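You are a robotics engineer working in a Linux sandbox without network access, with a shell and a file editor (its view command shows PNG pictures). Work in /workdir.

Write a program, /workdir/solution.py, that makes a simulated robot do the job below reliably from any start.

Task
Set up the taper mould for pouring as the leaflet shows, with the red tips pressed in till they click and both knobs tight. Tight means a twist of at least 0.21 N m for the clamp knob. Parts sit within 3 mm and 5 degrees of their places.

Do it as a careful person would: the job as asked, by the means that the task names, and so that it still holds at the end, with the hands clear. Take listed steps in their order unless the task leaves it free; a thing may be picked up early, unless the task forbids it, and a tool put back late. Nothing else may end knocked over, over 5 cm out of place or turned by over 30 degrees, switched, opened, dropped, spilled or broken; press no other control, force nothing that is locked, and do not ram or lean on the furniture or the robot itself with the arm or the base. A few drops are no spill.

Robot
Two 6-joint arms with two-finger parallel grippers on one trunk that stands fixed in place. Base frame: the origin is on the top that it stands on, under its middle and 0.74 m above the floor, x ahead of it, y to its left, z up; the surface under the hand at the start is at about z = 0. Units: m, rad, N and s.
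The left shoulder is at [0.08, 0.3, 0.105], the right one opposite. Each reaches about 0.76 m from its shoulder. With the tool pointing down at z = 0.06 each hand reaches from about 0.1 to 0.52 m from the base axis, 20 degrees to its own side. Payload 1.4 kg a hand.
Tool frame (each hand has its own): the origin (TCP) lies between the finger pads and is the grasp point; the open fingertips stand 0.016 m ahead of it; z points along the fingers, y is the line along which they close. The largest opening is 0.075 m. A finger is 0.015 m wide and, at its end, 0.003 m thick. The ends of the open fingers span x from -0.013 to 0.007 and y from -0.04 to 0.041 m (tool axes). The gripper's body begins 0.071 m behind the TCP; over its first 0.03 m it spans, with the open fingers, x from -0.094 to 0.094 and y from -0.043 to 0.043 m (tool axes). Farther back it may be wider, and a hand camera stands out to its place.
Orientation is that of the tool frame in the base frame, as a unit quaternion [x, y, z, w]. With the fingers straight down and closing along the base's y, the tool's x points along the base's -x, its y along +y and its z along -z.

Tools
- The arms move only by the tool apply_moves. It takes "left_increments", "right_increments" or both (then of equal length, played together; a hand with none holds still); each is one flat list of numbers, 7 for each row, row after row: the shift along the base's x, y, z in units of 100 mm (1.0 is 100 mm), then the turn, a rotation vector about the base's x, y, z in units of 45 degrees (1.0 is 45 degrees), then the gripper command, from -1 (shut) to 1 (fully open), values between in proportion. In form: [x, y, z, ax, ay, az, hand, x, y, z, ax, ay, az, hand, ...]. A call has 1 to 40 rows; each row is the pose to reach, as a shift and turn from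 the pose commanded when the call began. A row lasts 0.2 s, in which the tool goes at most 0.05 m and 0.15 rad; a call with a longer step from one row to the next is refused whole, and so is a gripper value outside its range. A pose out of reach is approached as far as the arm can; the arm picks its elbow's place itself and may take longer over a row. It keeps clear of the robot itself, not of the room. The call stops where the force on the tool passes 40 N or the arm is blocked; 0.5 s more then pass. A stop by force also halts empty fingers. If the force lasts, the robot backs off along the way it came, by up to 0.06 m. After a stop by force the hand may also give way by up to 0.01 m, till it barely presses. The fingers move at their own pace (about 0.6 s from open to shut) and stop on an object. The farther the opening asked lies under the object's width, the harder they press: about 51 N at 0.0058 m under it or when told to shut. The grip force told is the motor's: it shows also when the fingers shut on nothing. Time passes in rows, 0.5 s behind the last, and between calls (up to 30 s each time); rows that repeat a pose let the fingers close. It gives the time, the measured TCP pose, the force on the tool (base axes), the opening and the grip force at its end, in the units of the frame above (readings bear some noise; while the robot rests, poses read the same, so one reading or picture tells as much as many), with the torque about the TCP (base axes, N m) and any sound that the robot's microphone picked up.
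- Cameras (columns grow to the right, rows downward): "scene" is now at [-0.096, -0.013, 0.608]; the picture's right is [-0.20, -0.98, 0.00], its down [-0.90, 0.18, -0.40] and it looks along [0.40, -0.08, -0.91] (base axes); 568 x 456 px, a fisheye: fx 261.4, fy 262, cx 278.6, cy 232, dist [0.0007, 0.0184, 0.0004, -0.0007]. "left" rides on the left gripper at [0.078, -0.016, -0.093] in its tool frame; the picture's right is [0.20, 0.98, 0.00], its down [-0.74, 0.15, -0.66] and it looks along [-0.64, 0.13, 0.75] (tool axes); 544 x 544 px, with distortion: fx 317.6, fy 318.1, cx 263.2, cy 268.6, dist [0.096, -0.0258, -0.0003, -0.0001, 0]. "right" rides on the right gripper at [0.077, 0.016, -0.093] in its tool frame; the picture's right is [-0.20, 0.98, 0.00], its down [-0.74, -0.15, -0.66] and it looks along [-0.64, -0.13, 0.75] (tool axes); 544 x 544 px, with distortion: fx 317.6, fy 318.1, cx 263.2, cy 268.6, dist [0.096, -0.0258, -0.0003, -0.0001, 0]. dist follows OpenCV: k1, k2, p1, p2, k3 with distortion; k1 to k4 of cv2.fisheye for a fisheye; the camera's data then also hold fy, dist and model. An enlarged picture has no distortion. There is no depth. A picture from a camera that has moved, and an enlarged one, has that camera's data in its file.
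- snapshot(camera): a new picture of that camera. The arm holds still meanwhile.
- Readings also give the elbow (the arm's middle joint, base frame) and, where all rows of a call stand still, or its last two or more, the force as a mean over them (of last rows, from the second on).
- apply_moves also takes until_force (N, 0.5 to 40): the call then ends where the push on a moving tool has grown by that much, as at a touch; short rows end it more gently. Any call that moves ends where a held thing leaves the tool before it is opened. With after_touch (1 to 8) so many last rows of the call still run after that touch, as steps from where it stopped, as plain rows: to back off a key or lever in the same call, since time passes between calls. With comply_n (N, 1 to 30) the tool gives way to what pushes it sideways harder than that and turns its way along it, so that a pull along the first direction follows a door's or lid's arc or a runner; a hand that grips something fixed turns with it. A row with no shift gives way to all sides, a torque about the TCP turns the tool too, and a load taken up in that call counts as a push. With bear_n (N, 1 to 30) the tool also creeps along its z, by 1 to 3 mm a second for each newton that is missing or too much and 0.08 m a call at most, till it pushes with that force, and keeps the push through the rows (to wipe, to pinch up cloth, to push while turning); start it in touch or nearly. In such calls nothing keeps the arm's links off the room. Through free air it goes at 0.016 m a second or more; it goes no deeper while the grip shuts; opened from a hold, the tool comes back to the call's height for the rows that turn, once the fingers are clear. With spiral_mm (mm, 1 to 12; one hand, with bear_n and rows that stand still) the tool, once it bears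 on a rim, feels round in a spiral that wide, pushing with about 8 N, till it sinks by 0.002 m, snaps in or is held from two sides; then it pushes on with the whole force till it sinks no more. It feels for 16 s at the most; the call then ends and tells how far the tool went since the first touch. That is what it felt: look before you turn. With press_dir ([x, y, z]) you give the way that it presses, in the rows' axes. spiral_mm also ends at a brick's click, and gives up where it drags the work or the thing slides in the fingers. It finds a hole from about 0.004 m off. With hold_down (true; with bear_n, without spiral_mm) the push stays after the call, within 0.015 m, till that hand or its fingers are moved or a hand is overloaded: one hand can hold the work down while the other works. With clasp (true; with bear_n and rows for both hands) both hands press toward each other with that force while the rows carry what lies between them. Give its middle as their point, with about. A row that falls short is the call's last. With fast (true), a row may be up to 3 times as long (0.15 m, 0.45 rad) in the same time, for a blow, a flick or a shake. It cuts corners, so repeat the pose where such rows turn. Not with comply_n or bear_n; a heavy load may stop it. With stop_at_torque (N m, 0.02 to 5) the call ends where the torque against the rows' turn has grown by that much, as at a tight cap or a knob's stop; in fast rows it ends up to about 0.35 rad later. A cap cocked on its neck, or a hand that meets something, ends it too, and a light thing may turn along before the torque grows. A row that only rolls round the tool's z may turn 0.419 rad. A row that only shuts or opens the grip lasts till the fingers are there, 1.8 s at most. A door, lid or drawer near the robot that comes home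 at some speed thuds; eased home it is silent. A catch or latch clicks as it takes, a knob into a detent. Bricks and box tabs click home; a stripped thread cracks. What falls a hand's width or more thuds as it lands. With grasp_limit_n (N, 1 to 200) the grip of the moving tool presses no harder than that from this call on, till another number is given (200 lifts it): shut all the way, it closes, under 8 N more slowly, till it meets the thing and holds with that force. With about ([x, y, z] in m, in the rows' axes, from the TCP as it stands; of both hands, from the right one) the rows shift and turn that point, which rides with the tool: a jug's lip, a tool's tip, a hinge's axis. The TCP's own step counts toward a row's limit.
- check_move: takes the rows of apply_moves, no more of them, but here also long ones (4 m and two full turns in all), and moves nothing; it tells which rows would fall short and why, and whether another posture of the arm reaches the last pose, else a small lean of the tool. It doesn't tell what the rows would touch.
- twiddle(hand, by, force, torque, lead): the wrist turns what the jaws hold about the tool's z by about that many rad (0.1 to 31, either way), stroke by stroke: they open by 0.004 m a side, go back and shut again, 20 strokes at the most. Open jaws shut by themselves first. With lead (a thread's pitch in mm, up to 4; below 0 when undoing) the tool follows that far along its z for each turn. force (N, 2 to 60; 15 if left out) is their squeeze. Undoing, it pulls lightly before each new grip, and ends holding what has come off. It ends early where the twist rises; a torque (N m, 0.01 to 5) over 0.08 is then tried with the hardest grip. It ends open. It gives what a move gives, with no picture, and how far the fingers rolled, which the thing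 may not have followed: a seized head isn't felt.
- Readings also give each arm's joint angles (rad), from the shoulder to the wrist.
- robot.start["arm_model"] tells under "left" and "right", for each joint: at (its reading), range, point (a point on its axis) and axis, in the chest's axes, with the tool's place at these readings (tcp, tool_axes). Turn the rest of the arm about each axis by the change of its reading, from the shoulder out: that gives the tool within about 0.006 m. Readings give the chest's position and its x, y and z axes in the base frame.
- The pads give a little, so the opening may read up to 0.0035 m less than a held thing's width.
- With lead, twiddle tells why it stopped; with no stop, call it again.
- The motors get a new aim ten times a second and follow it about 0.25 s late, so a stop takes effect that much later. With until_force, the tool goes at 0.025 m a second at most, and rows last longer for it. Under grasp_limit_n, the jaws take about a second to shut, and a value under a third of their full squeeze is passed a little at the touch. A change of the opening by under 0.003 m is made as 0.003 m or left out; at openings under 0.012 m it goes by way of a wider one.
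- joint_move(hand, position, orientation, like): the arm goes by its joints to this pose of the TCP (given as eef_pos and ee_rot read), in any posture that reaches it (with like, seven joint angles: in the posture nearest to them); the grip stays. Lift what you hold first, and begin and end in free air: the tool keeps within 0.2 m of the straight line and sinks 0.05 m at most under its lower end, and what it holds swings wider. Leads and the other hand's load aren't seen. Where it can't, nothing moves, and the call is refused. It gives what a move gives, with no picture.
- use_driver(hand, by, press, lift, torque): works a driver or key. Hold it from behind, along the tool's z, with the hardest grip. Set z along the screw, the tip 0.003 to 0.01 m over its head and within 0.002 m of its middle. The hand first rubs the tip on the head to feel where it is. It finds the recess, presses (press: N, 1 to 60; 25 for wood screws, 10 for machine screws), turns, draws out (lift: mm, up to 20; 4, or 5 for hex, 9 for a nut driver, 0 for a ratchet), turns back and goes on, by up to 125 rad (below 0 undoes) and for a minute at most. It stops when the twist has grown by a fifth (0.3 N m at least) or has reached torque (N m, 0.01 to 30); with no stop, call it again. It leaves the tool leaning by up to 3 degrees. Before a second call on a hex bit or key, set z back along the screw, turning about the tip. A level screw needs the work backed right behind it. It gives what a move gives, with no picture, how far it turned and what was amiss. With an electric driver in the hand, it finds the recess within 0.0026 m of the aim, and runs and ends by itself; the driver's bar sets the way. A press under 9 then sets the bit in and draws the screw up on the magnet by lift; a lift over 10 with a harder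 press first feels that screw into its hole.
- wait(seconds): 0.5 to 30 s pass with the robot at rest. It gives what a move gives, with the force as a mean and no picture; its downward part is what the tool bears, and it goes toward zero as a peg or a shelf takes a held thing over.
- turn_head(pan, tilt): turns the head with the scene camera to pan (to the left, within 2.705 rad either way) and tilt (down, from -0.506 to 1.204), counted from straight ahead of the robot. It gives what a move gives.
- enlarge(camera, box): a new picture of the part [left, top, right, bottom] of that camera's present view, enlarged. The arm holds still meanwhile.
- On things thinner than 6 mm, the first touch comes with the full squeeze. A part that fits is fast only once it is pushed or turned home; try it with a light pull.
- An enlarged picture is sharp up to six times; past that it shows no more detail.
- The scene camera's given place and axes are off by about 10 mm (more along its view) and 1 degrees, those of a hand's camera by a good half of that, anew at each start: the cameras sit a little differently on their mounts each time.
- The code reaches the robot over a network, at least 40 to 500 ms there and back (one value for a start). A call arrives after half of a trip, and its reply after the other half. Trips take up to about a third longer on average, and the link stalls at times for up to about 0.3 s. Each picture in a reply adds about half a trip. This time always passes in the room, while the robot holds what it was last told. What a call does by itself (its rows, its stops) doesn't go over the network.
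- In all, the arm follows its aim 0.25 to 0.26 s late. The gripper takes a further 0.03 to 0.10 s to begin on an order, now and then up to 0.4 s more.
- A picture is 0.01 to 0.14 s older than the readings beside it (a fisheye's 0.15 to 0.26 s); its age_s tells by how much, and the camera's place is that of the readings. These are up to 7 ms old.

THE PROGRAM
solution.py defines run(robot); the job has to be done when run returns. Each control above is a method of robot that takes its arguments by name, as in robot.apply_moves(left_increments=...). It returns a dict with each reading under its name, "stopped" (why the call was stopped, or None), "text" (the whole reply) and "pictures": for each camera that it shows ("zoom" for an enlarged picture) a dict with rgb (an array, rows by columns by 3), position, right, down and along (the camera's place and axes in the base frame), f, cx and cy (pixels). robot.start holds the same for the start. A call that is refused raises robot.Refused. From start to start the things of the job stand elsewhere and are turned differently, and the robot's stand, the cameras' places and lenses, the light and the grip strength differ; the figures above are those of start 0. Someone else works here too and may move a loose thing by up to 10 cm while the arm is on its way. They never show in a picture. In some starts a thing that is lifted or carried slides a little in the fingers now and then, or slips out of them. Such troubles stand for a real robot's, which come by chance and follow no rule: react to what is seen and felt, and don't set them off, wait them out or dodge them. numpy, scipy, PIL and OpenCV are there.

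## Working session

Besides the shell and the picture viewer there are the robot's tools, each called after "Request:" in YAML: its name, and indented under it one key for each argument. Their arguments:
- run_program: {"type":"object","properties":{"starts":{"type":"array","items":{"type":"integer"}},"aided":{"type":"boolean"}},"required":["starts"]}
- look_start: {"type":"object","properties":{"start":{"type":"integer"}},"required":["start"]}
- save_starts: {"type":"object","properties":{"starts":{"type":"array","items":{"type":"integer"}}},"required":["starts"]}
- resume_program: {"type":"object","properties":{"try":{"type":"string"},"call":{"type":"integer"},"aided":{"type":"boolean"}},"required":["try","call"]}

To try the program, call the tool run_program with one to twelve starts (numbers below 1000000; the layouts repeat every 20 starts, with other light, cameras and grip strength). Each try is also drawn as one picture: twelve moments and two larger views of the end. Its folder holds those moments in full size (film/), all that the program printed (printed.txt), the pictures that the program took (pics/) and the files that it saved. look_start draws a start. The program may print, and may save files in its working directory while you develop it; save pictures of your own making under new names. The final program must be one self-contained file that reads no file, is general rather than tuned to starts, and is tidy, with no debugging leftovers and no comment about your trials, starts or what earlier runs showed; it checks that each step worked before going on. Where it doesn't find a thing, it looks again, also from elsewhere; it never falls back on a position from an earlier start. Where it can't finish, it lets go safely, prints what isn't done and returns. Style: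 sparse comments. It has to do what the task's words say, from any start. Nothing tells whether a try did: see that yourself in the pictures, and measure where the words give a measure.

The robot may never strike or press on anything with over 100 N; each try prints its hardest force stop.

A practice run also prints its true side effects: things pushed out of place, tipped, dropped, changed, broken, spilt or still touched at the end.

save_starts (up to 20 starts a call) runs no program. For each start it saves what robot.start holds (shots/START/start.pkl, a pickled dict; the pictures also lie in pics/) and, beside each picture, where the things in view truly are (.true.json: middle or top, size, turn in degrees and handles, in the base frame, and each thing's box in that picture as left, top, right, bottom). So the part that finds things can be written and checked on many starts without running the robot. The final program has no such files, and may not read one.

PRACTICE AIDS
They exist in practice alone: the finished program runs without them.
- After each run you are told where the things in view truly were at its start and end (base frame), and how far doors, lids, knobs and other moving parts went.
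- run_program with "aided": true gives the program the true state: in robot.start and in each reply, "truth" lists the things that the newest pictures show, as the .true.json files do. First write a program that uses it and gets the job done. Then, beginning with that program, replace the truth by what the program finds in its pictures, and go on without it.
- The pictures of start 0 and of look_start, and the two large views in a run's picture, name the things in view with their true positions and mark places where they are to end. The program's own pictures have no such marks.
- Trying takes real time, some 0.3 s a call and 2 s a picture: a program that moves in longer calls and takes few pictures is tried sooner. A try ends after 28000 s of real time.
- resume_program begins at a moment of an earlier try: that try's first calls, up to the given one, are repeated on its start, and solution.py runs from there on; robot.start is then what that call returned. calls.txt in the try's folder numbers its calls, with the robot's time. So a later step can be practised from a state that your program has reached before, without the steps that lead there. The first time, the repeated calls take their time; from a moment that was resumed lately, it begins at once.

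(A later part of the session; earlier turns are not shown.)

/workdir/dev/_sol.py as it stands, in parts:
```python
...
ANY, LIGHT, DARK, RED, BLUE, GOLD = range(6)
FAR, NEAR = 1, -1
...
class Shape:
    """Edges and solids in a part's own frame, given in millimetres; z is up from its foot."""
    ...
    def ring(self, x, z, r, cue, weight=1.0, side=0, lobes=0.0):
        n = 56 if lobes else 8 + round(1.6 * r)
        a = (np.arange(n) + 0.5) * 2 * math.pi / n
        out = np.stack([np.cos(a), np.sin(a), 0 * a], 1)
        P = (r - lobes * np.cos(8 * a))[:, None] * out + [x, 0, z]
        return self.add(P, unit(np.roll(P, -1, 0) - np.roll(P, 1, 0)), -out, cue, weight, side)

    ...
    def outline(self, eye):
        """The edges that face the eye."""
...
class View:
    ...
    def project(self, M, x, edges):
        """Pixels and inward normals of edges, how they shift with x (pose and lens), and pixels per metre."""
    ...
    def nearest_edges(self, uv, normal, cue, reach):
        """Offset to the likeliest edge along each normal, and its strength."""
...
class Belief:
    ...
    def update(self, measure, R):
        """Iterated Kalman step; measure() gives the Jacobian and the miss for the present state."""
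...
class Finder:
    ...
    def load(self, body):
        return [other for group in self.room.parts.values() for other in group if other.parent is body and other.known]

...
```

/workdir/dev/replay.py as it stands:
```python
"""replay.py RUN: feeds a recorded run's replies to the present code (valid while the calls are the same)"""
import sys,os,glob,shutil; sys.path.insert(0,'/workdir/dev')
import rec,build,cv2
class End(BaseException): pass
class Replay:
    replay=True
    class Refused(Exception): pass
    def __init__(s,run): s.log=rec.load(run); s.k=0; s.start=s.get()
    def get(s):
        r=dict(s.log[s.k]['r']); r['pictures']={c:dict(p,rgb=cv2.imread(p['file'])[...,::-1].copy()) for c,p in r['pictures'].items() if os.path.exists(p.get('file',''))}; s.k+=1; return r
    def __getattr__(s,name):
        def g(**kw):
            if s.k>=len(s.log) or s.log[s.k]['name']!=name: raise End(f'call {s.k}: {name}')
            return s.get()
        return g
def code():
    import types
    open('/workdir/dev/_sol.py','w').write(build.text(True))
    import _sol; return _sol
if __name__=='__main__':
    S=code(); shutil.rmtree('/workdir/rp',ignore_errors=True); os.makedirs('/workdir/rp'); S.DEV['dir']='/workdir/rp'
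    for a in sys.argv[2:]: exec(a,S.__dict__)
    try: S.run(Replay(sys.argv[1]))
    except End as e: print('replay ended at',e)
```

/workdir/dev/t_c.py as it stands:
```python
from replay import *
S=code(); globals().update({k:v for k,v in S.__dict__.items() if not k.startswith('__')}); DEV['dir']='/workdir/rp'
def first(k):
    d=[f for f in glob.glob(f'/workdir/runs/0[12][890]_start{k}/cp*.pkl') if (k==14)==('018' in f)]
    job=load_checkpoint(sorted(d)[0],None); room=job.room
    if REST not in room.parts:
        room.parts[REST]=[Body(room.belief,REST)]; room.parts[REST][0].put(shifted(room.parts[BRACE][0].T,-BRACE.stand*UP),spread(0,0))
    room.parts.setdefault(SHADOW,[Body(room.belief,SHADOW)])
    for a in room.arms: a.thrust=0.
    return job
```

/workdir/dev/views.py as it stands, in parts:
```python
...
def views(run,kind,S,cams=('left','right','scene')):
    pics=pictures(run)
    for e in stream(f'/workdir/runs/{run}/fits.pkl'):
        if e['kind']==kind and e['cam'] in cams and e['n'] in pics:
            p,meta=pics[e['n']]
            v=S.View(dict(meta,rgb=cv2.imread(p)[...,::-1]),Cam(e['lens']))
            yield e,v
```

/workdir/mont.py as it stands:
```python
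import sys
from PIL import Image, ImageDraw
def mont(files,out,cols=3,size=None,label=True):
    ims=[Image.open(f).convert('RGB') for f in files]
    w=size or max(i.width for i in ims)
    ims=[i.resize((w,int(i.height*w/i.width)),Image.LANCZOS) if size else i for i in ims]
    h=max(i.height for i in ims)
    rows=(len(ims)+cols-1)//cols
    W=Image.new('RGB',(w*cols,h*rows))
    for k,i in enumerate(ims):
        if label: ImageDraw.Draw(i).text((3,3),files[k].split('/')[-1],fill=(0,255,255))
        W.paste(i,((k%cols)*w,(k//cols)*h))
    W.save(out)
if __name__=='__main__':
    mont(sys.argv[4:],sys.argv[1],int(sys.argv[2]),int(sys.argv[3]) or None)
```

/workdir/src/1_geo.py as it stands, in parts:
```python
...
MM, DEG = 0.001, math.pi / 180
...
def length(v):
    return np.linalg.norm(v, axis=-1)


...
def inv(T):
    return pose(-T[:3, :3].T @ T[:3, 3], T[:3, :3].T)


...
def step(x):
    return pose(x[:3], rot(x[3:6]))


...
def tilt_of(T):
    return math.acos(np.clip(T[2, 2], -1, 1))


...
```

```bash
cd /workdir && sed -n 144,282p runs/038_start91/notes.txt | grep -v "see#\|travel" | cut -c1-190 | head -60
```

```text
[92 183s] ==== PLAN tip left cost 3.7 lean 10 -0.04
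[94 189s]     tip [270.8 286.5  12. ] yaw 0.0 tilt 0.0 sd [0.6 0.7 0.1] true [261. 293.  12.] 169.0 0
[96 192s] at grip [ 0.3  -0.16  0.46]
[97 196s] shut 27.3 11.4
[99 198s] in hand [-0.57 -0.13  0.69] [0.04 6.6  0.06] gap 27.3 true [0.261, 0.292, 0.025] [0.013, 0.037] 0
[104 205s] hover [ 0.1  4.4 13.8] [ 5.5 -0.1  0.5] F [1.3, -1.9, 0.3] Mz 0.02 gap 29.6  true [0.287, 0.012, 0.033] [0.02, 0.047] 7
[105 210s]   land [0.6 4.8 7.5] [0.6 0.1 0.3] F [0.0, -1.1, 2.8] Mz 0.06 gap 29.6  true [0.287, 0.014, 0.028] [0.015, 0.041] 2
[107 213s]   press 12 [0.4 4.9 6.9] [0.5 0.2 0. ] F [-0.1, -0.1, 18.1] Mz -0.01 gap 29.6  true [0.287, 0.014, 0.028] [0.015, 0.04] 3
[108 214s]   press 19 [-0.1  0.6 -0.5] [0.2 0.4 0.1] F [0.8, -0.5, 19.9] Mz -0.01 gap 29.6  true [0.289, 0.007, 0.024] [0.006, 0.041] 17
[109 216s]   press 25 [-0.9  2.8 -2.5] [0.5 0.3 0.2] F [1.8, -1.1, 23.8] Mz -0.01 gap 29.6  true [0.289, 0.007, 0.024] [0.006, 0.041] 17
[110 217s]   press 30 [-1.1  3.1 -3.4] [0.6 0.4 0.2] F [-0.9, 1.4, 25.6] Mz 0.05 gap 29.6  true [0.289, 0.007, 0.024] [0.006, 0.041] 17
[115 221s] down [ 1.  -2.7  1.3] [13.4 -0.2  0.3] F [-1.6, -0.1, 2.0] Mz 0.03 gap 29.6  true [0.289, 0.007, 0.024] [0.006, 0.041] 17
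[117 226s] released [ 0.5 -1.8  3. ] [14.   0.7  0.4] F [0.4, -1.9, -0.2] Mz 0.04 gap 38.6  true [0.289, 0.007, 0.024] [0.007, 0.041] 17
[117 226s] !!!! TROUBLE the tip is not right down
[130 232s] ==== PLAN tip right cost 4.9 lean 10 -0.04
[132 247s]     tip [293.5  -1.1  23.3] yaw 20.3 tilt 14.0 sd [0.7 0.7 0.4] true [289.   7.  24.] -173.0 17
[134 250s] at grip [-0.56 -0.34  0.36]
[135 254s] shut 29.6 16.3
[137 256s] in hand [0.65 0.7  3.33] [0.03 4.2  0.16] gap 29.6 true [0.289, 0.007, 0.024] [0.007, 0.041] 16
[142 261s] hover [-1.1 -0.5 15.4] [ 4.7 -1.4 -0.1] F [-0.1, 0.5, 0.3] Mz 0.05 gap 29.6  true [0.287, 0.01, 0.033] [0.021, 0.046] 1
[143 266s]   land [-1.2 -0.6  9. ] [ 0.4 -0.2  0. ] F [-1.5, -3.8, -0.3] Mz -0.01 gap 29.6  true [0.287, 0.011, 0.027] [0.014, 0.041] 6
[145 269s]   press 12 [-0.1 -0.4  3. ] [ 0.1 -0.1 -0.2] F [-0.5, -0.4, 14.3] Mz 0.0 gap 29.6  true [0.288, 0.011, 0.023] [0.009, 0.037] 6
[146 271s]   press 19 [-0.4 -0.8  0.6] [-0.1  0.  -0.1] F [-2.1, -1.9, 21.1] Mz -0.03 gap 29.6  true [0.288, 0.011, 0.021] [0.008, 0.035] 6
[147 272s]   press 25 [-0.9 -0.3  0.1] [-0.2  0.1 -0. ] F [-2.0, -2.1, 24.3] Mz -0.07 gap 29.6  true [0.288, 0.011, 0.021] [0.008, 0.035] 6
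[148 274s]   press 30 [-2.4 -2.5 -4.6] [-0.8  0.5 -0.1] F [-2.1, -0.1, 28.6] Mz -0.06 gap 29.6  true [0.288, 0.011, 0.021] [0.008, 0.035] 6
[153 277s] down [-0.4 -0.5  3.4] [ 0.8 -0.4 -0.2] F [-0.1, 1.0, 3.2] Mz -0.02 gap 29.6  true [0.288, 0.011, 0.021] [0.008, 0.035] 5
[156 277s] hover [-0.5 -0.5  3.5] [ 0.9 -0.5 -0.1] F [-0.1, 1.0, 3.2] Mz -0.02 gap 29.6  true [0.288, 0.011, 0.021] [0.008, 0.035] 5
[158 285s]   press 12 [-0.9 -0.1  2.4] [ 0.1  0.1 -0. ] F [-2.1, -2.7, 11.8] Mz 0.0 gap 29.6  true [0.288, 0.011, 0.021] [0.008, 0.035] 6
[159 286s]   press 19 [-1.6 -0.2  1.5] [ 0.   0.3 -0.1] F [-1.3, -0.4, 20.5] Mz -0.02 gap 29.6  true [0.288, 0.011, 0.021] [0.008, 0.035] 6
[160 288s]   press 25 [-1.8  0.3  0.5] [ 0.1  0.4 -0.1] F [-3.1, -1.9, 25.4] Mz 0.03 gap 29.6  true [0.288, 0.011, 0.021] [0.008, 0.035] 6
[161 290s]   press 30 [-4.  -1.9 -4.8] [-0.6  1.  -0.1] F [-0.9, 0.1, 27.9] Mz 0.01 gap 29.6  true [0.288, 0.011, 0.021] [0.008, 0.035] 5
[166 293s] down [-0.7 -0.7  3.6] [ 0.8 -0.  -0.2] F [-0.8, -1.6, 3.4] Mz 0.01 gap 29.6  true [0.288, 0.011, 0.021] [0.008, 0.035] 5
[169 293s] hover [-0.7 -0.7  3.7] [ 0.9 -0.1 -0.2] F [-0.8, -1.6, 3.4] Mz 0.01 gap 29.6  true [0.288, 0.011, 0.021] [0.008, 0.035] 5
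[171 300s]   press 12 [-1.6  0.2  2.4] [ 0.2  0.4 -0.1] F [-0.4, -2.9, 12.4] Mz 0.01 gap 29.6  true [0.288, 0.011, 0.021] [0.008, 0.035] 5
[172 302s]   press 19 [-2.1  0.3  1.7] [ 0.5  0.4 -0.1] F [0.8, 1.3, 23.3] Mz -0.03 gap 29.6  true [0.288, 0.011, 0.021] [0.008, 0.035] 5
[173 303s]   press 25 [-2.3  0.5  1.1] [ 0.5  0.4 -0.1] F [-0.9, -0.3, 25.5] Mz -0.05 gap 29.6  true [0.288, 0.011, 0.021] [0.008, 0.035] 5
[174 305s]   press 30 [-3.3 -1.3 -3.3] [-0.2  0.9 -0.1] F [-1.3, -1.8, 29.0] Mz -0.03 gap 29.6  true [0.288, 0.011, 0.021] [0.008, 0.034] 5
[179 308s] down [-0.3 -0.1  2.1] [-1.4  1.2 -0.1] F [0.0, 0.8, 1.9] Mz -0.01 gap 29.6  true [0.288, 0.01, 0.021] [0.008, 0.034] 4
[182 308s] hover [-0.3  0.1  2.1] [-1.3  1.5 -0.2] F [0.0, 0.8, 1.9] Mz -0.01 gap 29.6  true [0.288, 0.01, 0.021] [0.008, 0.034] 4
[184 316s]   press 12 [-0.5  0.4  0.5] [ 0.2  0.3 -0.1] F [1.1, 1.5, 12.2] Mz -0.01 gap 29.6  true [0.288, 0.01, 0.02] [0.008, 0.033] 2
[185 318s]   press 19 [-0.9  0.6 -0.2] [ 0.3  0.2 -0.1] F [0.6, 1.7, 18.0] Mz -0.02 gap 29.6  true [0.288, 0.01, 0.02] [0.008, 0.033] 2
[186 319s]   press 25 [-0.9  0.9 -1.1] [ 0.4  0.3 -0.1] F [-1.4, -2.1, 21.8] Mz -0.02 gap 29.6  true [0.288, 0.01, 0.02] [0.008, 0.033] 2
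[187 321s]   press 30 [-1.7  0.1 -2.7] [-0.   0.6 -0.1] F [0.1, -1.8, 26.0] Mz -0.03 gap 29.6  true [0.288, 0.01, 0.02] [0.008, 0.033] 1
[192 324s] down [ 0.4  2.3 -0.7] [ 3.5  0.3 -0.2] F [2.4, 3.5, 4.6] Mz -0.02 gap 29.6  true [0.288, 0.01, 0.02] [0.008, 0.032] 0
[194 330s] released [ 0.6  1.7 -0.5] [ 3.   0.3 -0.2] F [-0.6, -1.0, -2.0] Mz -0.01 gap 39.8  true [0.288, 0.01, 0.02] [0.008, 0.032] 0
[194 330s] SEATED tip 
```

```bash
cd /workdir && n=$(grep -n "tip is not right down" runs/038_start97/notes.txt | head -1 | cut -d: -f1); sed -n $((n-30)),$((n+50))p runs/038_start97/notes.txt | grep -v "see#\|travel" | cut -c1-190 | head -36
```

```text
[298 372s] hover [ 2.1 -0.1  3.9] [-0.8  1.3 -0.1] F [-2.5, -1.4, 1.8] Mz -0.02 gap 30.6 
[300 376s]   press 12 [0.9 0.5 2.7] [0.1 0.  0. ] F [-0.7, 2.1, 13.6] Mz 0.01 gap 30.3 
[301 378s]   press 19 [-1.4  0.5  1.4] [ 0.   0.2 -0.1] F [-1.9, 1.5, 19.9] Mz -0.05 gap 30.3 
[302 379s]   press 25 [-4.8  0.9 -3.6] [0.1 1.6 0.1] F [-3.9, -0.5, 25.2] Mz -0.04 gap 30.3 
[303 380s]   press 30 [-5.5  1.4 -4.2] [0.1 1.3 0.2] F [-1.3, 2.2, 29.2] Mz 0.0 gap 30.3 
[308 383s] down [2.6 0.3 4.1] [-0.3  0.4  0. ] F [-0.9, 0.3, 2.5] Mz 0.0 gap 30.6 
[311 383s] hover [2.7 0.3 4.1] [-0.4  0.6  0. ] F [-0.9, 0.3, 2.5] Mz 0.0 gap 30.6 
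[313 386s]   press 12 [0.4 0.  2.5] [ 0.2 -0.7 -0.1] F [-1.5, 1.7, 10.4] Mz 0.07 gap 30.3 
[314 388s]   press 19 [-0.3  0.4  2.2] [0.2 0.7 0.1] F [-3.0, -1.7, 19.3] Mz 0.02 gap 30.3 
[315 389s]   press 25 [-4.4  0.8 -3.5] [0.1 1.1 0.1] F [-0.1, -0.4, 23.0] Mz 0.0 gap 30.3 
[316 390s]   press 30 [-5.1  0.6 -4.1] [0.1 1.3 0.1] F [-1.9, 1.2, 24.9] Mz -0.01 gap 30.3 
[321 393s] down [2.8 0.1 4. ] [ 0.3 -0.6  0.1] F [-2.2, -2.1, 3.5] Mz -0.03 gap 30.6 
[323 396s] released [2.4 0.2 4.4] [ 0.5 -0.1  0.1] F [0.2, 4.0, -3.8] Mz 0.05 gap 38.7 
[323 396s] !!!! TROUBLE the tip is not right down
[333 402s] ==== PLAN tip right cost 4.6 lean 10 0.08
[335 412s]     tip [231.8   4.7  24.3] yaw 59.9 tilt 0.6 sd [0.8 1.1 1.3] true [223.  40.  20.] -146.0 0
[337 414s] at grip [-1.28 -0.1   1.1 ]
[339 417s] at grip [-0.6  -0.34 -0.22]
[340 419s] shut 29.7 16.7
[342 420s] in hand [-0.29  0.19  2.89] [-0.05 -0.23 -0.23] gap 29.7
[347 425s] hover [ 1.3  2.4 15.4] [ 1.4 -0.5 -0.5] F [0.6, 0.6, 0.8] Mz -0.01 gap 29.7 
[348 428s]   land [0.3 0.6 7.2] [ 0.4  0.2 -0.2] F [-0.7, -0.8, 2.9] Mz -0.06 gap 29.7 
[350 430s]   press 12 [-1.2 -0.8  3.1] [-0.3  0.4 -0.1] F [1.0, -0.1, 14.3] Mz -0.02 gap 29.4 
[351 431s]   press 19 [-1.4 -0.4 -1.1] [-0.4  0.4 -0.1] F [-0.4, 0.0, 18.6] Mz 0.0 gap 29.4 ['heard: snap']
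[356 434s] down [-0.5 -0.1  1.2] [ 0.8 -0.3 -0.9] F [0.2, -2.4, -0.7] Mz 0.02 gap 29.7 
[358 437s] released [ 0.5 -0.6  1.4] [ 1.5 -0.3 -1.7] F [-0.2, 0.0, -1.5] Mz -0.02 gap 38.7 
[358 437s] SEATED tip 
[361 442s] INSPECT tip True [-0.09 -0.12  0.82] True
[362 442s] INSPECT tip True [0.15 0.24 0.81] True true [0.223, 0.04, 0.02] [0.008, 0.032] 0
[363 442s] INSPECT tip True [ 0.6  -0.87  1.95] True true [0.183, 0.153, 0.021] [0.008, 0.034] 3
[364 442s] INSPECT tip True [ 1.02 -0.33  2.66] True
```

```bash
cd /workdir && ls runs/038_start97 | grep -v "^see\|^cp" ; for r in runs/038_* runs/034_*; do echo -n "${r#runs/} snaps $(grep -c 'heard: snap' $r/notes.txt) : "; awk '/==== PLAN tip/{s=s" |"} /press [0-9]/{if($0~/snap/) s=s" "$4"*"; else n++} /SEATED tip/{s=s" S"} /TROUBLE/{s=s" T"} /PLAN brace/{exit} END{print s}' $r/notes.txt; done
```

```text
calls.txt
film
film.png
fits.pkl
log.pkl
notes.txt
pics
printed.txt
res.pkl
solution.py
038_start80 snaps 4 :  | 12* S | | 19* S | 12* S | S | 19* S
038_start82 snaps 5 :  | 19* S | 19* S | 19* S | 19* S | | 19* S
038_start84 snaps 5 :  | 25* S | 12* S | 12* S | 19* S | | 19* S | S
038_start88 snaps 5 :  | 19* S | 19* S | 19* S | 19* S | | 19* S
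038_start91 snaps 4 :  | 12* S | T | S | 19* S | 19* S | 19* S
038_start92 snaps 5 :  | | 19* S | S | 19* S | 19* S | 12* S
038_start93 snaps 5 :  | 30* S | 19* S | 19* S | 19* S | S | S | 12* S
038_start94 snaps 5 :  | T | 19* S | 19* S | 19* S | 12* S | | | | | T | | | 19* S
038_start95 snaps 5 :  | 19* S | 19* S | 19* S | 19* S | 19* S
038_start97 snaps 5 :  | 12* S | 25* S | 19* S | 19* S | | T | 19* S
038_start98 snaps 5 :  | 19* S | 19* S | 19* S | 12* S | | 25* S | S
038_start99 snaps 5 :  | 19* S | 19* S | 30* S | 19* S | 19* S
034_start60 snaps 0 : 
034_start64 snaps 0 : 
034_start68 snaps 0 : 
034_start69 snaps 5 :  | 19* S | 19* S | 19* S | 19* S | 19* S
034_start70 snaps 5 :  | 12* S | 19* S | 12* S | S | 19* S
034_start72 snaps 5 :  | 12* S | 12* S | T | 12* S | 19* S | 19* S
034_start73 snaps 5 :  | 19* S | 19* S | 19* S | 19* S | 19* S
034_start74 snaps 0 : 
034_start75 snaps 0 : 
034_start76 snaps 5 :  | 12* S | 19* S | 19* S | 19* S | 19* S
034_start77 snaps 0 : 
034_start79 snaps 0 : 
```

```bash
cd /workdir && show(){ awk -v K=$2 '/==== PLAN tip/{k++} k==K && !/see#|travel/ {print} /PLAN brace/{exit}' runs/$1/notes.txt | cut -c1-170 | head -${3:-14}; echo; }; show 038_start80 5; show 038_start92 3 10; show 038_start97 2 14; grep -h "INSPECT tip" runs/038_start{80,84,91,93,97,98}/notes.txt | cut -c1-120 | awk '{print}' | head -50
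```

```text
[323 339s] ==== PLAN tip right cost 3.7 lean 10 0.04
[325 344s]     tip [199.8  41.3  12. ] yaw -60.1 tilt 0.0 sd [0.8 0.9 0.1]
[327 347s] at grip [-0.38  1.46 -1.76]
[329 349s] at grip [ 0.9   0.51 -0.28]
[330 352s] shut 27.799999999999997 11.8
[332 354s] in hand [-0.83 -0.    0.87] [-0.56  6.44 -0.15] gap 27.8
[337 360s] hover [ 0.4 -2.4 14.8] [-0.3 -0.3 -0. ] F [-1.0, -1.8, -0.2] Mz 0.0 gap 28.5 
[338 364s]   land [ 0.3 -0.8  7. ] [-0.4 -0.2  0.1] F [-0.3, 0.2, 3.0] Mz -0.02 gap 29.8 
[340 366s]   press 12 [-0.4  0.5  1.7] [-0.   0.1  0.1] F [-0.7, 0.1, 17.6] Mz 0.07 gap 29.4 
[341 368s]   press 19 [-1.2  0.5  0.7] [-0.2  0.4  0.3] F [-0.4, 0.8, 21.9] Mz 0.05 gap 29.4 
[342 369s]   press 25 [-2.1 -1.  -0.4] [-0.2  0.6  0.1] F [0.0, 0.8, 23.4] Mz 0.09 gap 29.4 
[343 370s]   press 30 [-2.8 -2.2 -2.4] [-0.5  1.  -0.1] F [0.1, 0.5, 27.6] Mz 0.07 gap 29.4 
[348 373s] down [-0.5  0.9  2.3] [ 1.4  0.7 -0.2] F [-1.3, -0.8, 3.5] Mz 0.03 gap 29.8 
[351 373s] hover [-0.5  0.8  2.4] [ 1.6  0.9 -0.2] F [-1.3, -0.8, 3.5] Mz 0.03 gap 29.8 

[284 292s] ==== PLAN tip left cost 4.1 lean 10 0.04
[286 297s]     tip [317.5 279.4  12. ] yaw -90.0 tilt 0.0 sd [0.9 0.9 0.1]
[288 300s] at grip [ 0.5   0.05 -0.48]
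[289 302s] shut 27.4 12.6
[291 304s] in hand [-0.23  0.18  1.78] [-0.11  0.9  -0.27] gap 27.4
[296 309s] hover [ 1.4  1.6 15.4] [ 1.5 -5.6  0.2] F [-0.3, -0.8, 0.0] Mz -0.01 gap 27.4 
[297 313s]   land [0.1 0.5 5.9] [ 0.1 -0.1 -0.1] F [-0.9, 2.8, -0.6] Mz -0.02 gap 29.8 
[299 315s]   press 12 [ 1.9 -0.7  0.7] [-0.2 -0.3 -0.1] F [1.4, -1.5, 15.0] Mz 0.0 gap 29.6 
[300 316s]   press 19 [ 1.6 -0.6 -2.2] [-0.3 -0.3  0. ] F [1.6, -1.8, 19.7] Mz 0.01 gap 29.6 
[301 318s]   press 25 [ 2.  -0.9 -2.7] [-0.4 -0.3  0. ] F [-0.1, -0.7, 21.0] Mz 0.03 gap 29.6 

[121 166s] ==== PLAN tip left cost 3.7 lean 10 -0.04
[123 172s]     tip [346.  575.3  12. ] yaw 0.0 tilt 0.0 sd [1.  0.8 0.1]
[125 175s] at grip [-1.01 -1.6  -0.33]
[127 177s] at grip [ 0.9  -0.62  0.58]
[128 180s] shut 27.3 12.6
[130 181s] in hand [ 1.08 -0.58  2.18] [0.3  7.57 0.17] gap 27.3
[135 188s] hover [-0.2  1.1 16.5] [0.2 0.2 0.3] F [0.2, 0.3, 1.3] Mz 0.02 gap 27.3 
[136 192s]   land [0.4 1.3 5.7] [ 0.1 -0.1  0.3] F [0.6, -1.5, 3.7] Mz 0.06 gap 29.7 
[138 194s]   press 12 [1.4 0.2 1.6] [-0.  -0.2  0.1] F [0.5, 0.6, 15.4] Mz 0.0 gap 29.4 
[139 195s]   press 19 [ 1.1 -0.1 -0.8] [-0.  -0.2  0.1] F [0.3, 0.4, 20.9] Mz 0.01 gap 29.4 
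[140 196s]   press 25 [ 1.  -0.2 -1.2] [ 0.  -0.2  0.1] F [0.8, -0.5, 23.9] Mz 0.03 gap 29.4 ['heard: snap']
[145 199s] down [2.4 0.1 0.4] [-0.2 -0.2  0.1] F [-0.9, 2.0, 1.0] Mz 0.03 gap 29.7 
[147 202s] released [1.8 0.3 1.4] [-0.5  0.6  0.1] F [-1.3, 0.7, -1.6] Mz -0.02 gap 38.7 
[147 202s] SEATED tip 

[415 453s] INSPECT tip True [-0.14  0.72  0.97] True
[416 453s] INSPECT tip True [0.5  0.17 0.74] True
[417 453s] INSPECT tip True [-0.2   0.43  0.55] True
[418 453s] INSPECT tip True [-0.08 -0.08  1.65] True true [0.249, -0.203, 0.021] [0.008, 0.033] 2
[419 453s] INSPECT tip True [-0.1   0.25  1.41] True true [0.25, -0.122, 0.021] [0.008, 0.033] 1
[309 409s] INSPECT tip True [-0.1   1.01  3.56] False
[310 409s] INSPECT tip True [-0.11 -0.09  0.81] True true [0.285, 0.014, 0.02] [0.008, 0.032] 0
[311 409s] INSPECT tip True [0.47 0.29 0.58] True
[312 409s] INSPECT tip True [0.47 0.14 0.53] True
[313 409s] INSPECT tip True [ 0.14 -0.2   0.4 ] True true [0.282, 0.134, 0.02] [0.008, 0.032] 0
[340 447s] INSPECT tip True [-0.04 -0.18  0.87] True
[341 447s] INSPECT tip True [-0.1  -0.06  0.78] True true [0.285, 0.014, 0.02] [0.008, 0.032] 0
[342 447s] INSPECT tip True [0.47 0.3  0.54] True
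[343 447s] INSPECT tip True [0.64 0.24 0.54] True
[344 447s] INSPECT tip True [ 0.1  -0.17  0.4 ] True true [0.282, 0.134, 0.02] [0.008, 0.032] 0
[274 475s] INSPECT tip True [-0.06  0.03  0.59] True
[275 475s] INSPECT tip True [-0.86  0.38  2.18] True
[276 475s] INSPECT tip True [ 0.86 -0.16  0.97] True true [0.288, -0.031, 0.021] [0.008, 0.033] 2
[277 475s] INSPECT tip True [0.12 0.06 0.59] True
[278 475s] INSPECT tip True [-0.06 -0.14  0.58] True true [0.288, 0.01, 0.02] [0.008, 0.032] 0
[223 316s] INSPECT tip True [ 0.29 -1.15  2.23] True true [0.277, -0.035, 0.021] [0.007, 0.035] 5
[224 316s] INSPECT tip True [0.61 0.76 2.18] True
[225 316s] INSPECT tip True [0.77 0.51 0.87] True
[226 316s] INSPECT tip True [ 0.43 -0.52  3.4 ] False
[227 316s] INSPECT tip True [0.17 0.31 0.81] True true [0.276, 0.006, 0.02] [0.008, 0.032] 1
[252 349s] INSPECT tip False [0. 0. 0.] False true [0.277, -0.035, 0.021] [0.007, 0.035] 5
[253 349s] INSPECT tip True [0.58 0.72 2.1 ] True
[254 349s] INSPECT tip True [0.76 0.5  0.78] True
[255 349s] INSPECT tip True [ 0.03 -0.14  0.34] True
[256 349s] INSPECT tip True [0.19 0.37 0.75] True true [0.276, 0.006, 0.02] [0.008, 0.032] 1
[278 378s] INSPECT tip True [ 0.04 -0.36  0.95] True true [0.278, -0.034, 0.02] [0.008, 0.033] 1
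[279 378s] INSPECT tip True [0.57 0.71 2.11] True
[280 378s] INSPECT tip True [0.73 0.48 0.77] True
[281 378s] INSPECT tip True [ 0.04 -0.15  0.37] True
[282 378s] INSPECT tip True [0.19 0.38 0.74] True true [0.276, 0.006, 0.02] [0.008, 0.032] 1
[361 442s] INSPECT tip True [-0.09 -0.12  0.82] True
[362 442s] INSPECT tip True [0.15 0.24 0.81] True true [0.223, 0.04, 0.02] [0.008, 0.032] 0
[363 442s] INSPECT tip True [ 0.6  -0.87  1.95] True true [0.183, 0.153, 0.021] [0.008, 0.034] 3
[364 442s] INSPECT tip True [ 1.02 -0.33  2.66] True
[365 442s] INSPECT tip True [-0.01  0.23  0.8 ] True
[282 390s] INSPECT tip True [-0.9  -0.54  3.57] False true [0.197, 0.057, 0.021] [0.008, 0.035] 5
[283 390s] INSPECT tip True [-0.12  0.67  1.11] True
[284 390s] INSPECT tip True [ 0.16 -0.19  0.8 ] True true [0.197, 0.216, 0.02] [0.008, 0.032] 1
[285 390s] INSPECT tip True [0.02 0.22 1.11] True
[286 390s] INSPECT tip True [ 0.46 -0.07  2.1 ] True
[311 423s] INSPECT tip True [0.38 0.15 0.83] True true [0.197, 0.056, 0.02] [0.008, 0.032] 0
[312 423s] INSPECT tip True [-0.15  0.79  1.28] True
[313 423s] INSPECT tip True [ 0.13 -0.17  0.74] True true [0.197, 0.216, 0.02] [0.008, 0.032] 1
[314 423s] INSPECT tip True [0.02 0.33 0.93] True
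[315 423s] INSPECT tip True [ 0.46 -0.07  2.06] True
```

```bash
cd /workdir/dev && cat > t_snap.py <<'E'
import sys,pickle,glob
for run in sorted(glob.glob('/workdir/runs/03[348]_*')):
    try: f=open(run+'/log.pkl','rb')
    except: continue
    out=[]
    while True:
        try: e=pickle.load(f)
        except Exception: break
        for l in e['r'].get('text','').splitlines():
            if 'heard' in l and e['n']>0: out.append(f"{e['n']}{'' if e['name']=='apply_moves' else e['name'][0]}:{l.split(':',1)[1].strip()}")
    if out: print(run[14:],' '.join(out)[:200])
E
python3 t_snap.py
```

```text
033_start40 79:snap 190:snap 214:snap 237:snap 260:snap
033_start41 87:snap 116:snap 142:snap 167:snap 190:snap
033_start42 84:snap 107:snap 132:snap 155:snap 251:snap
033_start43 83:snap 106:snap 131:snap 156:snap 181:snap
033_start45 82:snap 141:snap 169:snap 198:snap 225:snap
033_start46 114:snap 137:snap 196:snap 222:snap 566:snap
033_start47 79:snap 101:snap 128:snap 151:snap 199:snap
033_start49 80:snap 103:snap 130:snap 160:snap 185:snap
033_start50 81:snap 107:snap 129:snap 154:snap 177:snap
033_start51 109:snap 132:snap 157:snap 183:snap 209:snap 985:thud
033_start52 129:snap 152:snap 175:snap 199:snap 223:snap
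033_start58 121:snap 147:snap 172:snap 199:snap 288:thud
034_start69 86:snap 111:snap 140:snap 170:snap 195:snap
034_start70 87:snap 113:snap 135:snap 186:snap 433:snap
034_start72 152:snap 174:snap 220:snap 243:snap 271:snap
034_start73 86:snap 109:snap 132:snap 163:snap 187:snap
034_start76 93:snap 118:snap 144:snap 168:snap 193:snap
038_start80 85:snap 292:snap 316:snap 344:snap 405:snap
038_start82 91:snap 116:snap 143:snap 169:snap 328:snap
038_start84 93:snap 115:snap 139:snap 162:snap 299:snap
038_start88 124:snap 147:snap 170:snap 193:snap 317:snap
038_start91 85:snap 149:snap 211:snap 238:snap 264:snap
038_start92 277:snap 325:snap 348:snap 373:snap 506:snap
038_start93 112:snap 137:snap 160:snap 188:snap 268:snap
038_start94 84:thud 128:snap 157:snap 180:snap 202:snap 744:snap
038_start95 115:snap 140:snap 171:snap 200:snap 256:snap
038_start97 114:snap 140:snap 167:snap 190:snap 351:snap
038_start98 99:snap 125:snap 150:snap 174:snap 272:snap
038_start99 115:snap 140:snap 167:snap 194:snap 217:snap
```

```bash
cd /workdir && show(){ awk -v K=$2 '/==== PLAN tip/{k++} k==K && !/see#|travel/ {print} /PLAN brace/{exit}' runs/$1/notes.txt | cut -c1-190 | tail -n +${3:-1} | head -${4:-14}; echo; }; show 038_start92 3 8 12; grep -h "INSPECT tip" runs/038_start92/notes.txt | cut -c1-110;  show 034_start70 4 5 12; show 038_start97 5 6 12
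```

```text
[299 315s]   press 12 [ 1.9 -0.7  0.7] [-0.2 -0.3 -0.1] F [1.4, -1.5, 15.0] Mz 0.0 gap 29.6 
[300 316s]   press 19 [ 1.6 -0.6 -2.2] [-0.3 -0.3  0. ] F [1.6, -1.8, 19.7] Mz 0.01 gap 29.6 
[301 318s]   press 25 [ 2.  -0.9 -2.7] [-0.4 -0.3  0. ] F [-0.1, -0.7, 21.0] Mz 0.03 gap 29.6 
[302 319s]   press 30 [ 2.3 -1.8 -3.6] [-0.5 -0.3 -0.1] F [-1.5, 0.1, 24.8] Mz 0.0 gap 29.6 
[307 321s] down [0.8 0.1 1. ] [-0.7  4.2  0.1] F [0.0, -0.4, 3.1] Mz -0.03 gap 29.8 
[309 325s] released [-0.1  0.1  1.9] [-1.3  4.2  0.1] F [-1.4, 0.8, -1.4] Mz 0.01 gap 38.8 
[309 325s] SEATED tip 

[383 424s] INSPECT tip True [ 0.22 -0.43  0.71] True true [0.282, -0.033, 0.02] [0.008, 0.033] 1
[384 424s] INSPECT tip True [-0.03  0.71  1.67] True
[385 424s] INSPECT tip True [ 0.99 -0.04  1.79] True
[386 424s] INSPECT tip True [ 0.11 -0.05  0.17] True true [0.289, 0.087, 0.02] [0.008, 0.032] 0
[387 424s] INSPECT tip True [1.09 0.16 2.7 ] True
[149 297s] shut 27.2 11.0
[151 298s] in hand [-0.59 -0.31  1.48] [-0.02  6.65  0.  ] gap 27.2 true [0.178, 0.543, 0.022] [0.01, 0.034] 1
[156 307s] hover [-0.7 -0.  15.4] [-0.1  0.   0.1] F [1.4, 0.8, 0.8] Mz 0.01 gap 27.2  true [0.261, 0.219, 0.036] [0.021, 0.05] 7
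[157 310s]   land [0.1 0.4 5.3] [ 0.  -0.1  0.1] F [1.3, -1.5, 4.7] Mz 0.01 gap 29.6  true [0.26, 0.218, 0.026] [0.011, 0.04] 6
[159 313s]   press 12 [1.5 1.1 0.3] [ 0.4 -0.2 -0.1] F [-1.6, 0.2, 14.5] Mz -0.02 gap 29.6  true [0.26, 0.217, 0.022] [0.007, 0.036] 6
[160 314s]   press 19 [ 2.   1.3 -0.9] [ 0.2 -0.5 -0.1] F [-1.8, -0.1, 20.1] Mz -0.01 gap 29.6  true [0.26, 0.217, 0.021] [0.007, 0.036] 6
[161 316s]   press 25 [ 2.6  0.9 -1.2] [ 0.3 -0.6 -0.2] F [-1.3, -1.1, 24.0] Mz 0.01 gap 29.6  true [0.26, 0.217, 0.021] [0.007, 0.036] 6
[162 317s]   press 30 [ 3.9 -0.4 -3.6] [ 0.  -1.3 -0.1] F [-0.7, -0.7, 24.6] Mz -0.05 gap 29.6  true [0.26, 0.217, 0.021] [0.007, 0.035] 6
[167 320s] down [0.3 1.5 1. ] [ 0.1  0.2 -0. ] F [-0.2, 0.8, 4.3] Mz 0.01 gap 29.9  true [0.26, 0.217, 0.021] [0.007, 0.035] 6
[169 324s] released [-0.1  1.2  1.9] [ 0.3  0.5 -0. ] F [0.1, -0.1, -1.6] Mz 0.03 gap 38.8  true [0.26, 0.217, 0.021] [0.007, 0.035] 6
[169 324s] SEATED tip 

[247 308s] at grip [-0.67 -0.03  0.97]
[248 311s] shut 27.900000000000002 9.2
[250 312s] in hand [0.37 0.06 1.77] [-0.04  0.19  0.03] gap 27.9
[253 320s]   lower 0 [ 0.1 -0.5  1. ] [-0.1  0.1  0.1] F [1.2, -1.0, 3.7] Mz 0.01 gap 27.9 
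[254 321s]   lower 0 [-0.1 -0.7  0.6] [-0.3  0.1  0.1] F [1.1, 0.4, 4.2] Mz 0.01 gap 27.9 
```

```bash
cd /workdir && awk -F'[][ ]' '$2>=146 && $2<=169' runs/034_start70/notes.txt | grep "see#" | grep " tip " | cut -c1-150; for r in runs/038_* runs/034_start{69,70,72,73,76}; do awk '/==== PLAN tip/{a=""} /in hand/{a=$0; sub(/.*\] \[/,"",a); sub(/\].*/,"",a); split($0,p,"[][]"); a=p[6]} /  land/{t="?"; if($0~/true/) t=$NF; split(a,b," "); if(t!="?") printf "%.1f/%s ", b[2], t} /PLAN brace/{exit}' $r/notes.txt; echo -n "| "; done; echo
```

```text
[146 291s]   see#91 left tip n=57 shown=1.00 share=0.81 chi=2 [-0.5  0.2  0.1] [0. 0. 0.]
[148 294s]   see#92 left tip n=57 shown=1.00 share=0.81 chi=1 [ 0.1 -0.2 -0.1] [-0. -0. -0.]
[151 298s]   see#93 left tip n=41 shown=0.72 share=0.53 chi=2 [ 0.5  0.6 -0.3] [ 0.8 -0.3 -0. ]
[151 298s]   see#94 left tip n=40 shown=0.70 share=0.59 chi=1 [ 0.6  0.7 -0.4] [ 1.1 -0.5 -0. ]
[151 298s]   see#95 left tip n=40 shown=0.70 share=0.62 chi=1 [ 0.3  2.4 -1.1] [ 6.3 -1.7 -0. ]
[154 307s]   see#97 left tip n=42 shown=0.74 share=0.81 chi=3 [ 0.1 -0.3  0.2] [-0.  -0.1  0. ]
[155 307s]   see#98 left tip n=43 shown=0.75 share=0.67 chi=0 [-0. -0.  0.] [-0. -0.  0.]
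[165 320s]   see#101 left tip n=33 shown=0.58 share=0.88 chi=2 [0.2 0.4 0. ] [ 0.1 -0.  -0. ]
[166 320s]   see#103 left tip n=34 shown=0.60 share=0.59 chi=1 [-0.1 -0.   0. ] [-0.1  0.  -0. ]
[166 320s]   see#104 left tip n=33 shown=0.58 share=0.69 chi=1 [-0.3 -0.3  0.2] [-0.4  0.5  0. ]
[169 324s]   see#106 left tip n=41 shown=0.72 share=0.74 chi=1 [-0.5 -0.3  0.9] [0.2 0.4 0. ]
1.9/1 1.5/1 | 1.4/1 1.1/0 | 8.0/7 1.3/1 | 1.2/1 7.1/2 | 6.6/2 4.2/6 4.5/4 | 7.0/2 1.1/1 | 6.8/1 3.5/3 | 1.0/1 0.4/0 | 1.1/4 0.5/1 | 0.0/2 1.0/1 | 0.8/1 6.7/6 | 5.2/5 1.0/1 | 0.1/0 2.0/4 | 0.6/1 6.7/6 | 1.1/1 0.8/2 | 1.3/1 1.3/2 | 1.8/0 0.9/1 | 
```

```bash
cd /workdir && python3 mont.py /tmp/m.png 3 520 runs/034_start70/see0092.jpg runs/034_start70/see0093.jpg runs/034_start70/see0095.jpg runs/034_start70/see0097.jpg runs/034_start70/see0098.jpg runs/034_start70/see0106.jpg
```

```text
(no output)
```

View /tmp/m.png

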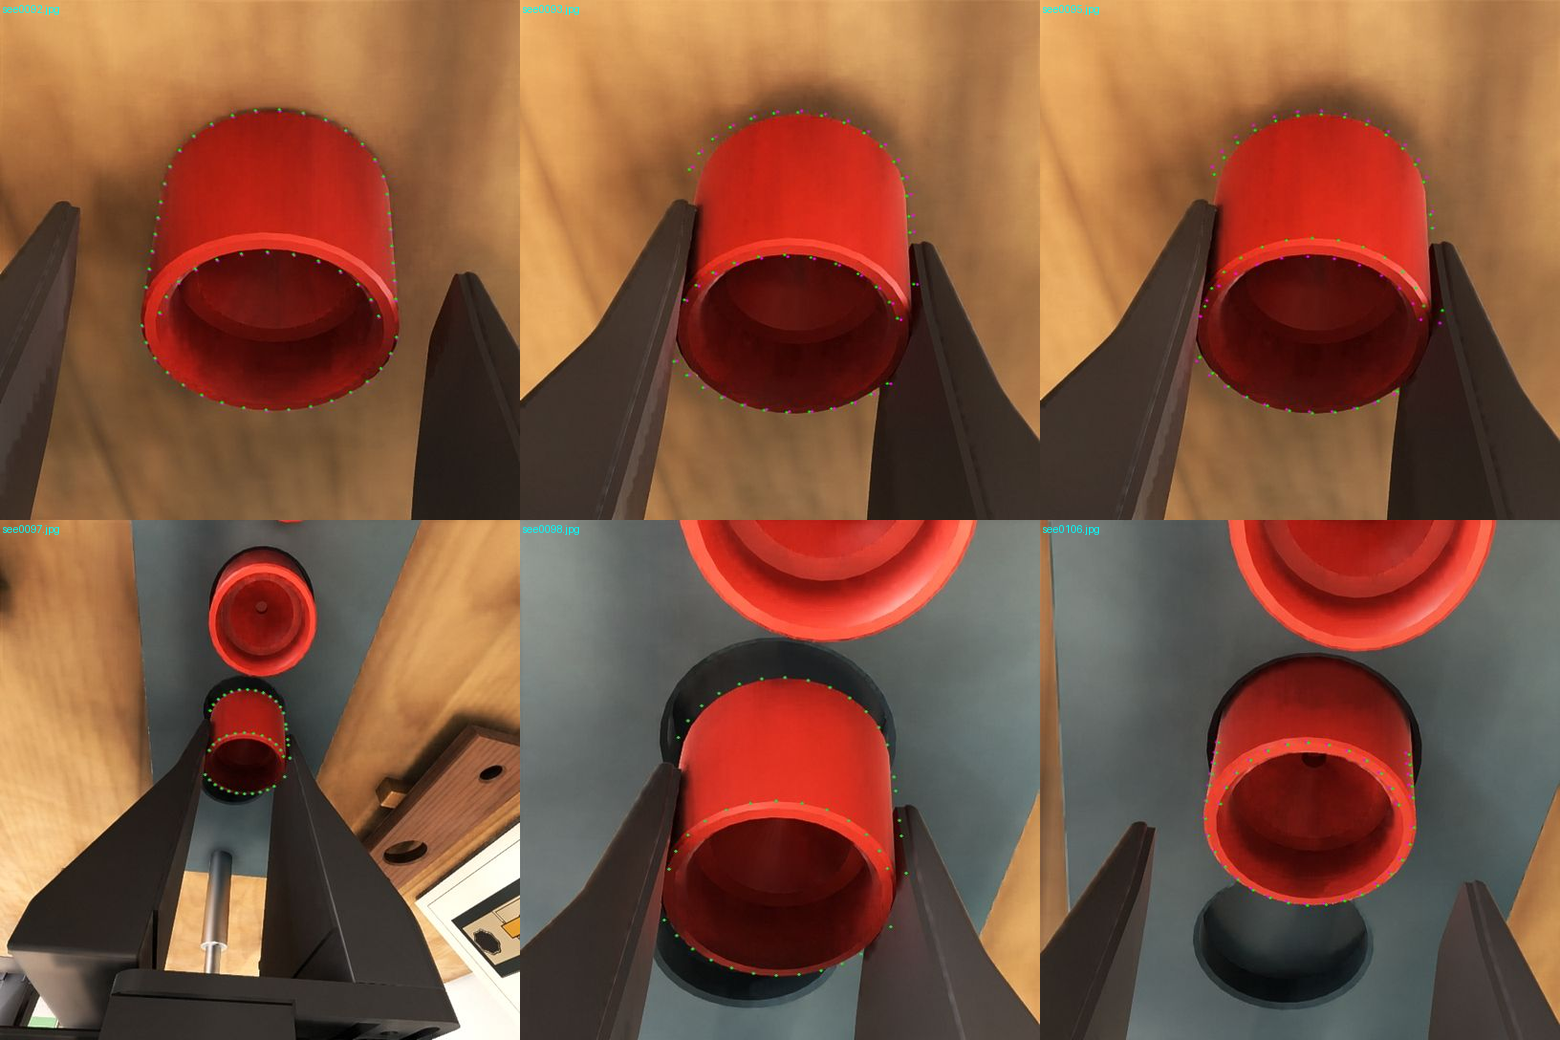

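```bash
cd /workdir/dev && cat res.py views.py | head -70; cat t_c2.py | head -40
```

```text
import sys,pickle,glob,numpy as np,collections
G=collections.defaultdict(list)
for run in sys.argv[2:]:
  for d in glob.glob(f'/workdir/runs/{run}*/res.pkl'):
    f=open(d,'rb')
    while True:
        try: k,cam,kind,e,r,s,scale=pickle.load(f)
        except EOFError: break
        if kind not in sys.argv[1].split(','): continue
        for i in range(len(e)):
            p=e['point'][i]*1000; vert=abs(e['along'][i][2])>.9
            straight=np.abs(e['along'][i]).max()>.9999
            key=(kind,'scene' if cam=='scene' else 'hand',int(e['cue'][i]),int(e['side'][i]),round(float(e['weight'][i]),1),'vert z%d'%(p[2]//20*20) if vert else ('line' + 'xy'[int(abs(e['along'][i][1])>.5)] if straight else 'ring')+' z%.0f'%p[2])
            G[key].append((r[i],s[i]))
for k in sorted(G):
    a=np.array(G[k]); ok=a[:,1]>.06
    if len(a)>25: print(*k,'n',len(a),'found %.2f'%ok.mean(),'inward res',np.percentile(a[ok,0],[25,50,75]).round(2) if ok.any() else '', 'str %.2f'%np.median(a[:,1]))
import sys,pickle,glob,os,cv2,numpy as np,json
def stream(p):
    f=open(p,'rb')
    while True:
        try: yield pickle.load(f)
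        except EOFError: return
def pictures(run):
    """call number -> (file, meta)"""
    files=sorted(glob.glob(f'/workdir/runs/{run}/pics/*_zoom.png'),key=lambda p:int(os.path.basename(p).split('_')[0]))
    calls=[e for e in stream(f'/workdir/runs/{run}/log.pkl') if e['name']=='enlarge']
    return {e['n']:(p,e['r']['pictures']['zoom']) for e,p in zip(calls,files)}
class Cam:
    def __init__(s,lens): s.lens=lens
def views(run,kind,S,cams=('left','right','scene')):
    pics=pictures(run)
    for e in stream(f'/workdir/runs/{run}/fits.pkl'):
        if e['kind']==kind and e['cam'] in cams and e['n'] in pics:
            p,meta=pics[e['n']]
            v=S.View(dict(meta,rgb=cv2.imread(p)[...,::-1]),Cam(e['lens']))
            yield e,v
from t_c import *
import json
for k in (8,12,15,17,18,19):
    room=first(k).room
    kind={8:'wick bridge',18:'wick pin'}.get(k,'mould tip')
    T=[]
    for f in glob.glob(f'/workdir/shots/{k}/pics/*.true.json'):
        j=json.load(open(f)); j=j['things'] if isinstance(j,dict) else j
        T+=[tuple(np.round(t['centre'][:2],3)) for t in j if t['name']==kind]
    print(k,[(b.T[:2,3]/MM).round().tolist() for b in room.parts[TIP] if b.known] if kind=='mould tip' else '',np.array(sorted(set(T))).tolist())
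    print(''.join(l for l in open(glob.glob(f'/workdir/runs/0[12][90]_start{k}/notes.txt')[0]) if ('see#' in l and (kind.split()[1] in l or k==18 and 'block' in l)) or 'walls' in l)[:1100])
```

```bash
cd /workdir/dev && cat > t_tip.py <<'E'
from replay import *
from views import *
import collections
S=code(); globals().update({k:v for k,v in S.__dict__.items() if not k.startswith('__')})
G=collections.defaultdict(list)
for run in ['038_start%d'%k for k in (80,84,88,92,93,95,97,99)]:
    for e,v in views(run,'tip',S):
        if e['share']<0.7 or e['held'] or tilt_of(e['world'])>0.03: continue
        M=e['M']@step(e['x']); eye=inv(M)[:3,3]
        steep=math.degrees(math.atan2(length(eye[:2]),eye[2]))
        for name,z,r,cue in (('bore any',24,13.1,ANY),('bore dark',24,13.1,DARK),('rim light',23.4,15.1,LIGHT),('rim light2',24,14.5,LIGHT)):
            ed=Shape().ring(0,z,r,cue,1,NEAR).outline(eye)
            if not len(ed): continue
            uv,normal,J,scale=v.project(e['M'],e['x'],ed)
            d,s=v.nearest_edges(uv,normal,ed['cue'],max(3,round(np.median(scale)*1.2*MM)))
            G[('scene' if e['cam']=='scene' else 'hand','steep' if steep<25 else 'flat',name)]+=list(zip(d/scale/MM,s))
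for k in sorted(G):
    a=np.array(G[k]); ok=a[:,1]>.06
    print(*k,len(a),'found %.2f'%ok.mean(),'within .45 %.2f'%(ok&(abs(a[:,0]-np.median(a[ok,0]))<.45)).mean(),np.percentile(a[ok,0],[10,25,50,75,90]).round(2),'str %.2f'%np.median(a[:,1]))
E
python3 t_tip.py
```

```text
hand flat bore any 1811 found 1.00 within .45 0.81 [-0.53 -0.43 -0.14  0.11  0.44] str 1.03
hand flat bore dark 1811 found 0.99 within .45 0.77 [-0.53 -0.42 -0.11  0.17  0.51] str 1.02
hand flat rim light 1950 found 0.98 within .45 0.81 [-0.46 -0.37 -0.21  0.07  0.34] str 0.49
hand flat rim light2 1919 found 0.89 within .45 0.55 [-1.08 -0.94 -0.6  -0.14  0.43] str 0.37
hand steep bore any 122 found 1.00 within .45 0.70 [-0.54 -0.43 -0.17  0.22  0.5 ] str 0.84
hand steep bore dark 122 found 1.00 within .45 0.73 [-0.54 -0.43 -0.21  0.21  0.49] str 0.83
hand steep rim light 129 found 0.93 within .45 0.73 [-0.55 -0.33 -0.16  0.23  0.38] str 0.28
hand steep rim light2 130 found 0.85 within .45 0.59 [-1.03 -0.96 -0.53 -0.33 -0.06] str 0.22
scene flat bore any 1337 found 0.97 within .45 0.82 [-0.67 -0.54 -0.41 -0.23  0.09] str 1.02
scene flat bore dark 1337 found 0.94 within .45 0.80 [-0.65 -0.53 -0.4  -0.23  0.08] str 1.01
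scene flat rim light 1455 found 0.92 within .45 0.74 [-0.83 -0.63 -0.46 -0.26  0.05] str 0.60
scene flat rim light2 1423 found 0.65 within .45 0.49 [-1.59 -1.35 -1.12 -0.87 -0.57] str 0.43
scene steep bore any 98 found 1.00 within .45 0.97 [-0.61 -0.55 -0.47 -0.4  -0.32] str 0.74
scene steep bore dark 98 found 1.00 within .45 0.97 [-0.6  -0.54 -0.46 -0.4  -0.32] str 0.73
scene steep rim light 108 found 0.94 within .45 0.80 [-0.68 -0.59 -0.42 -0.14  0.18] str 0.46
scene steep rim light2 105 found 0.50 within .45 0.45 [-1.13 -0.98 -0.86 -0.61 -0.42] str 0.00
```

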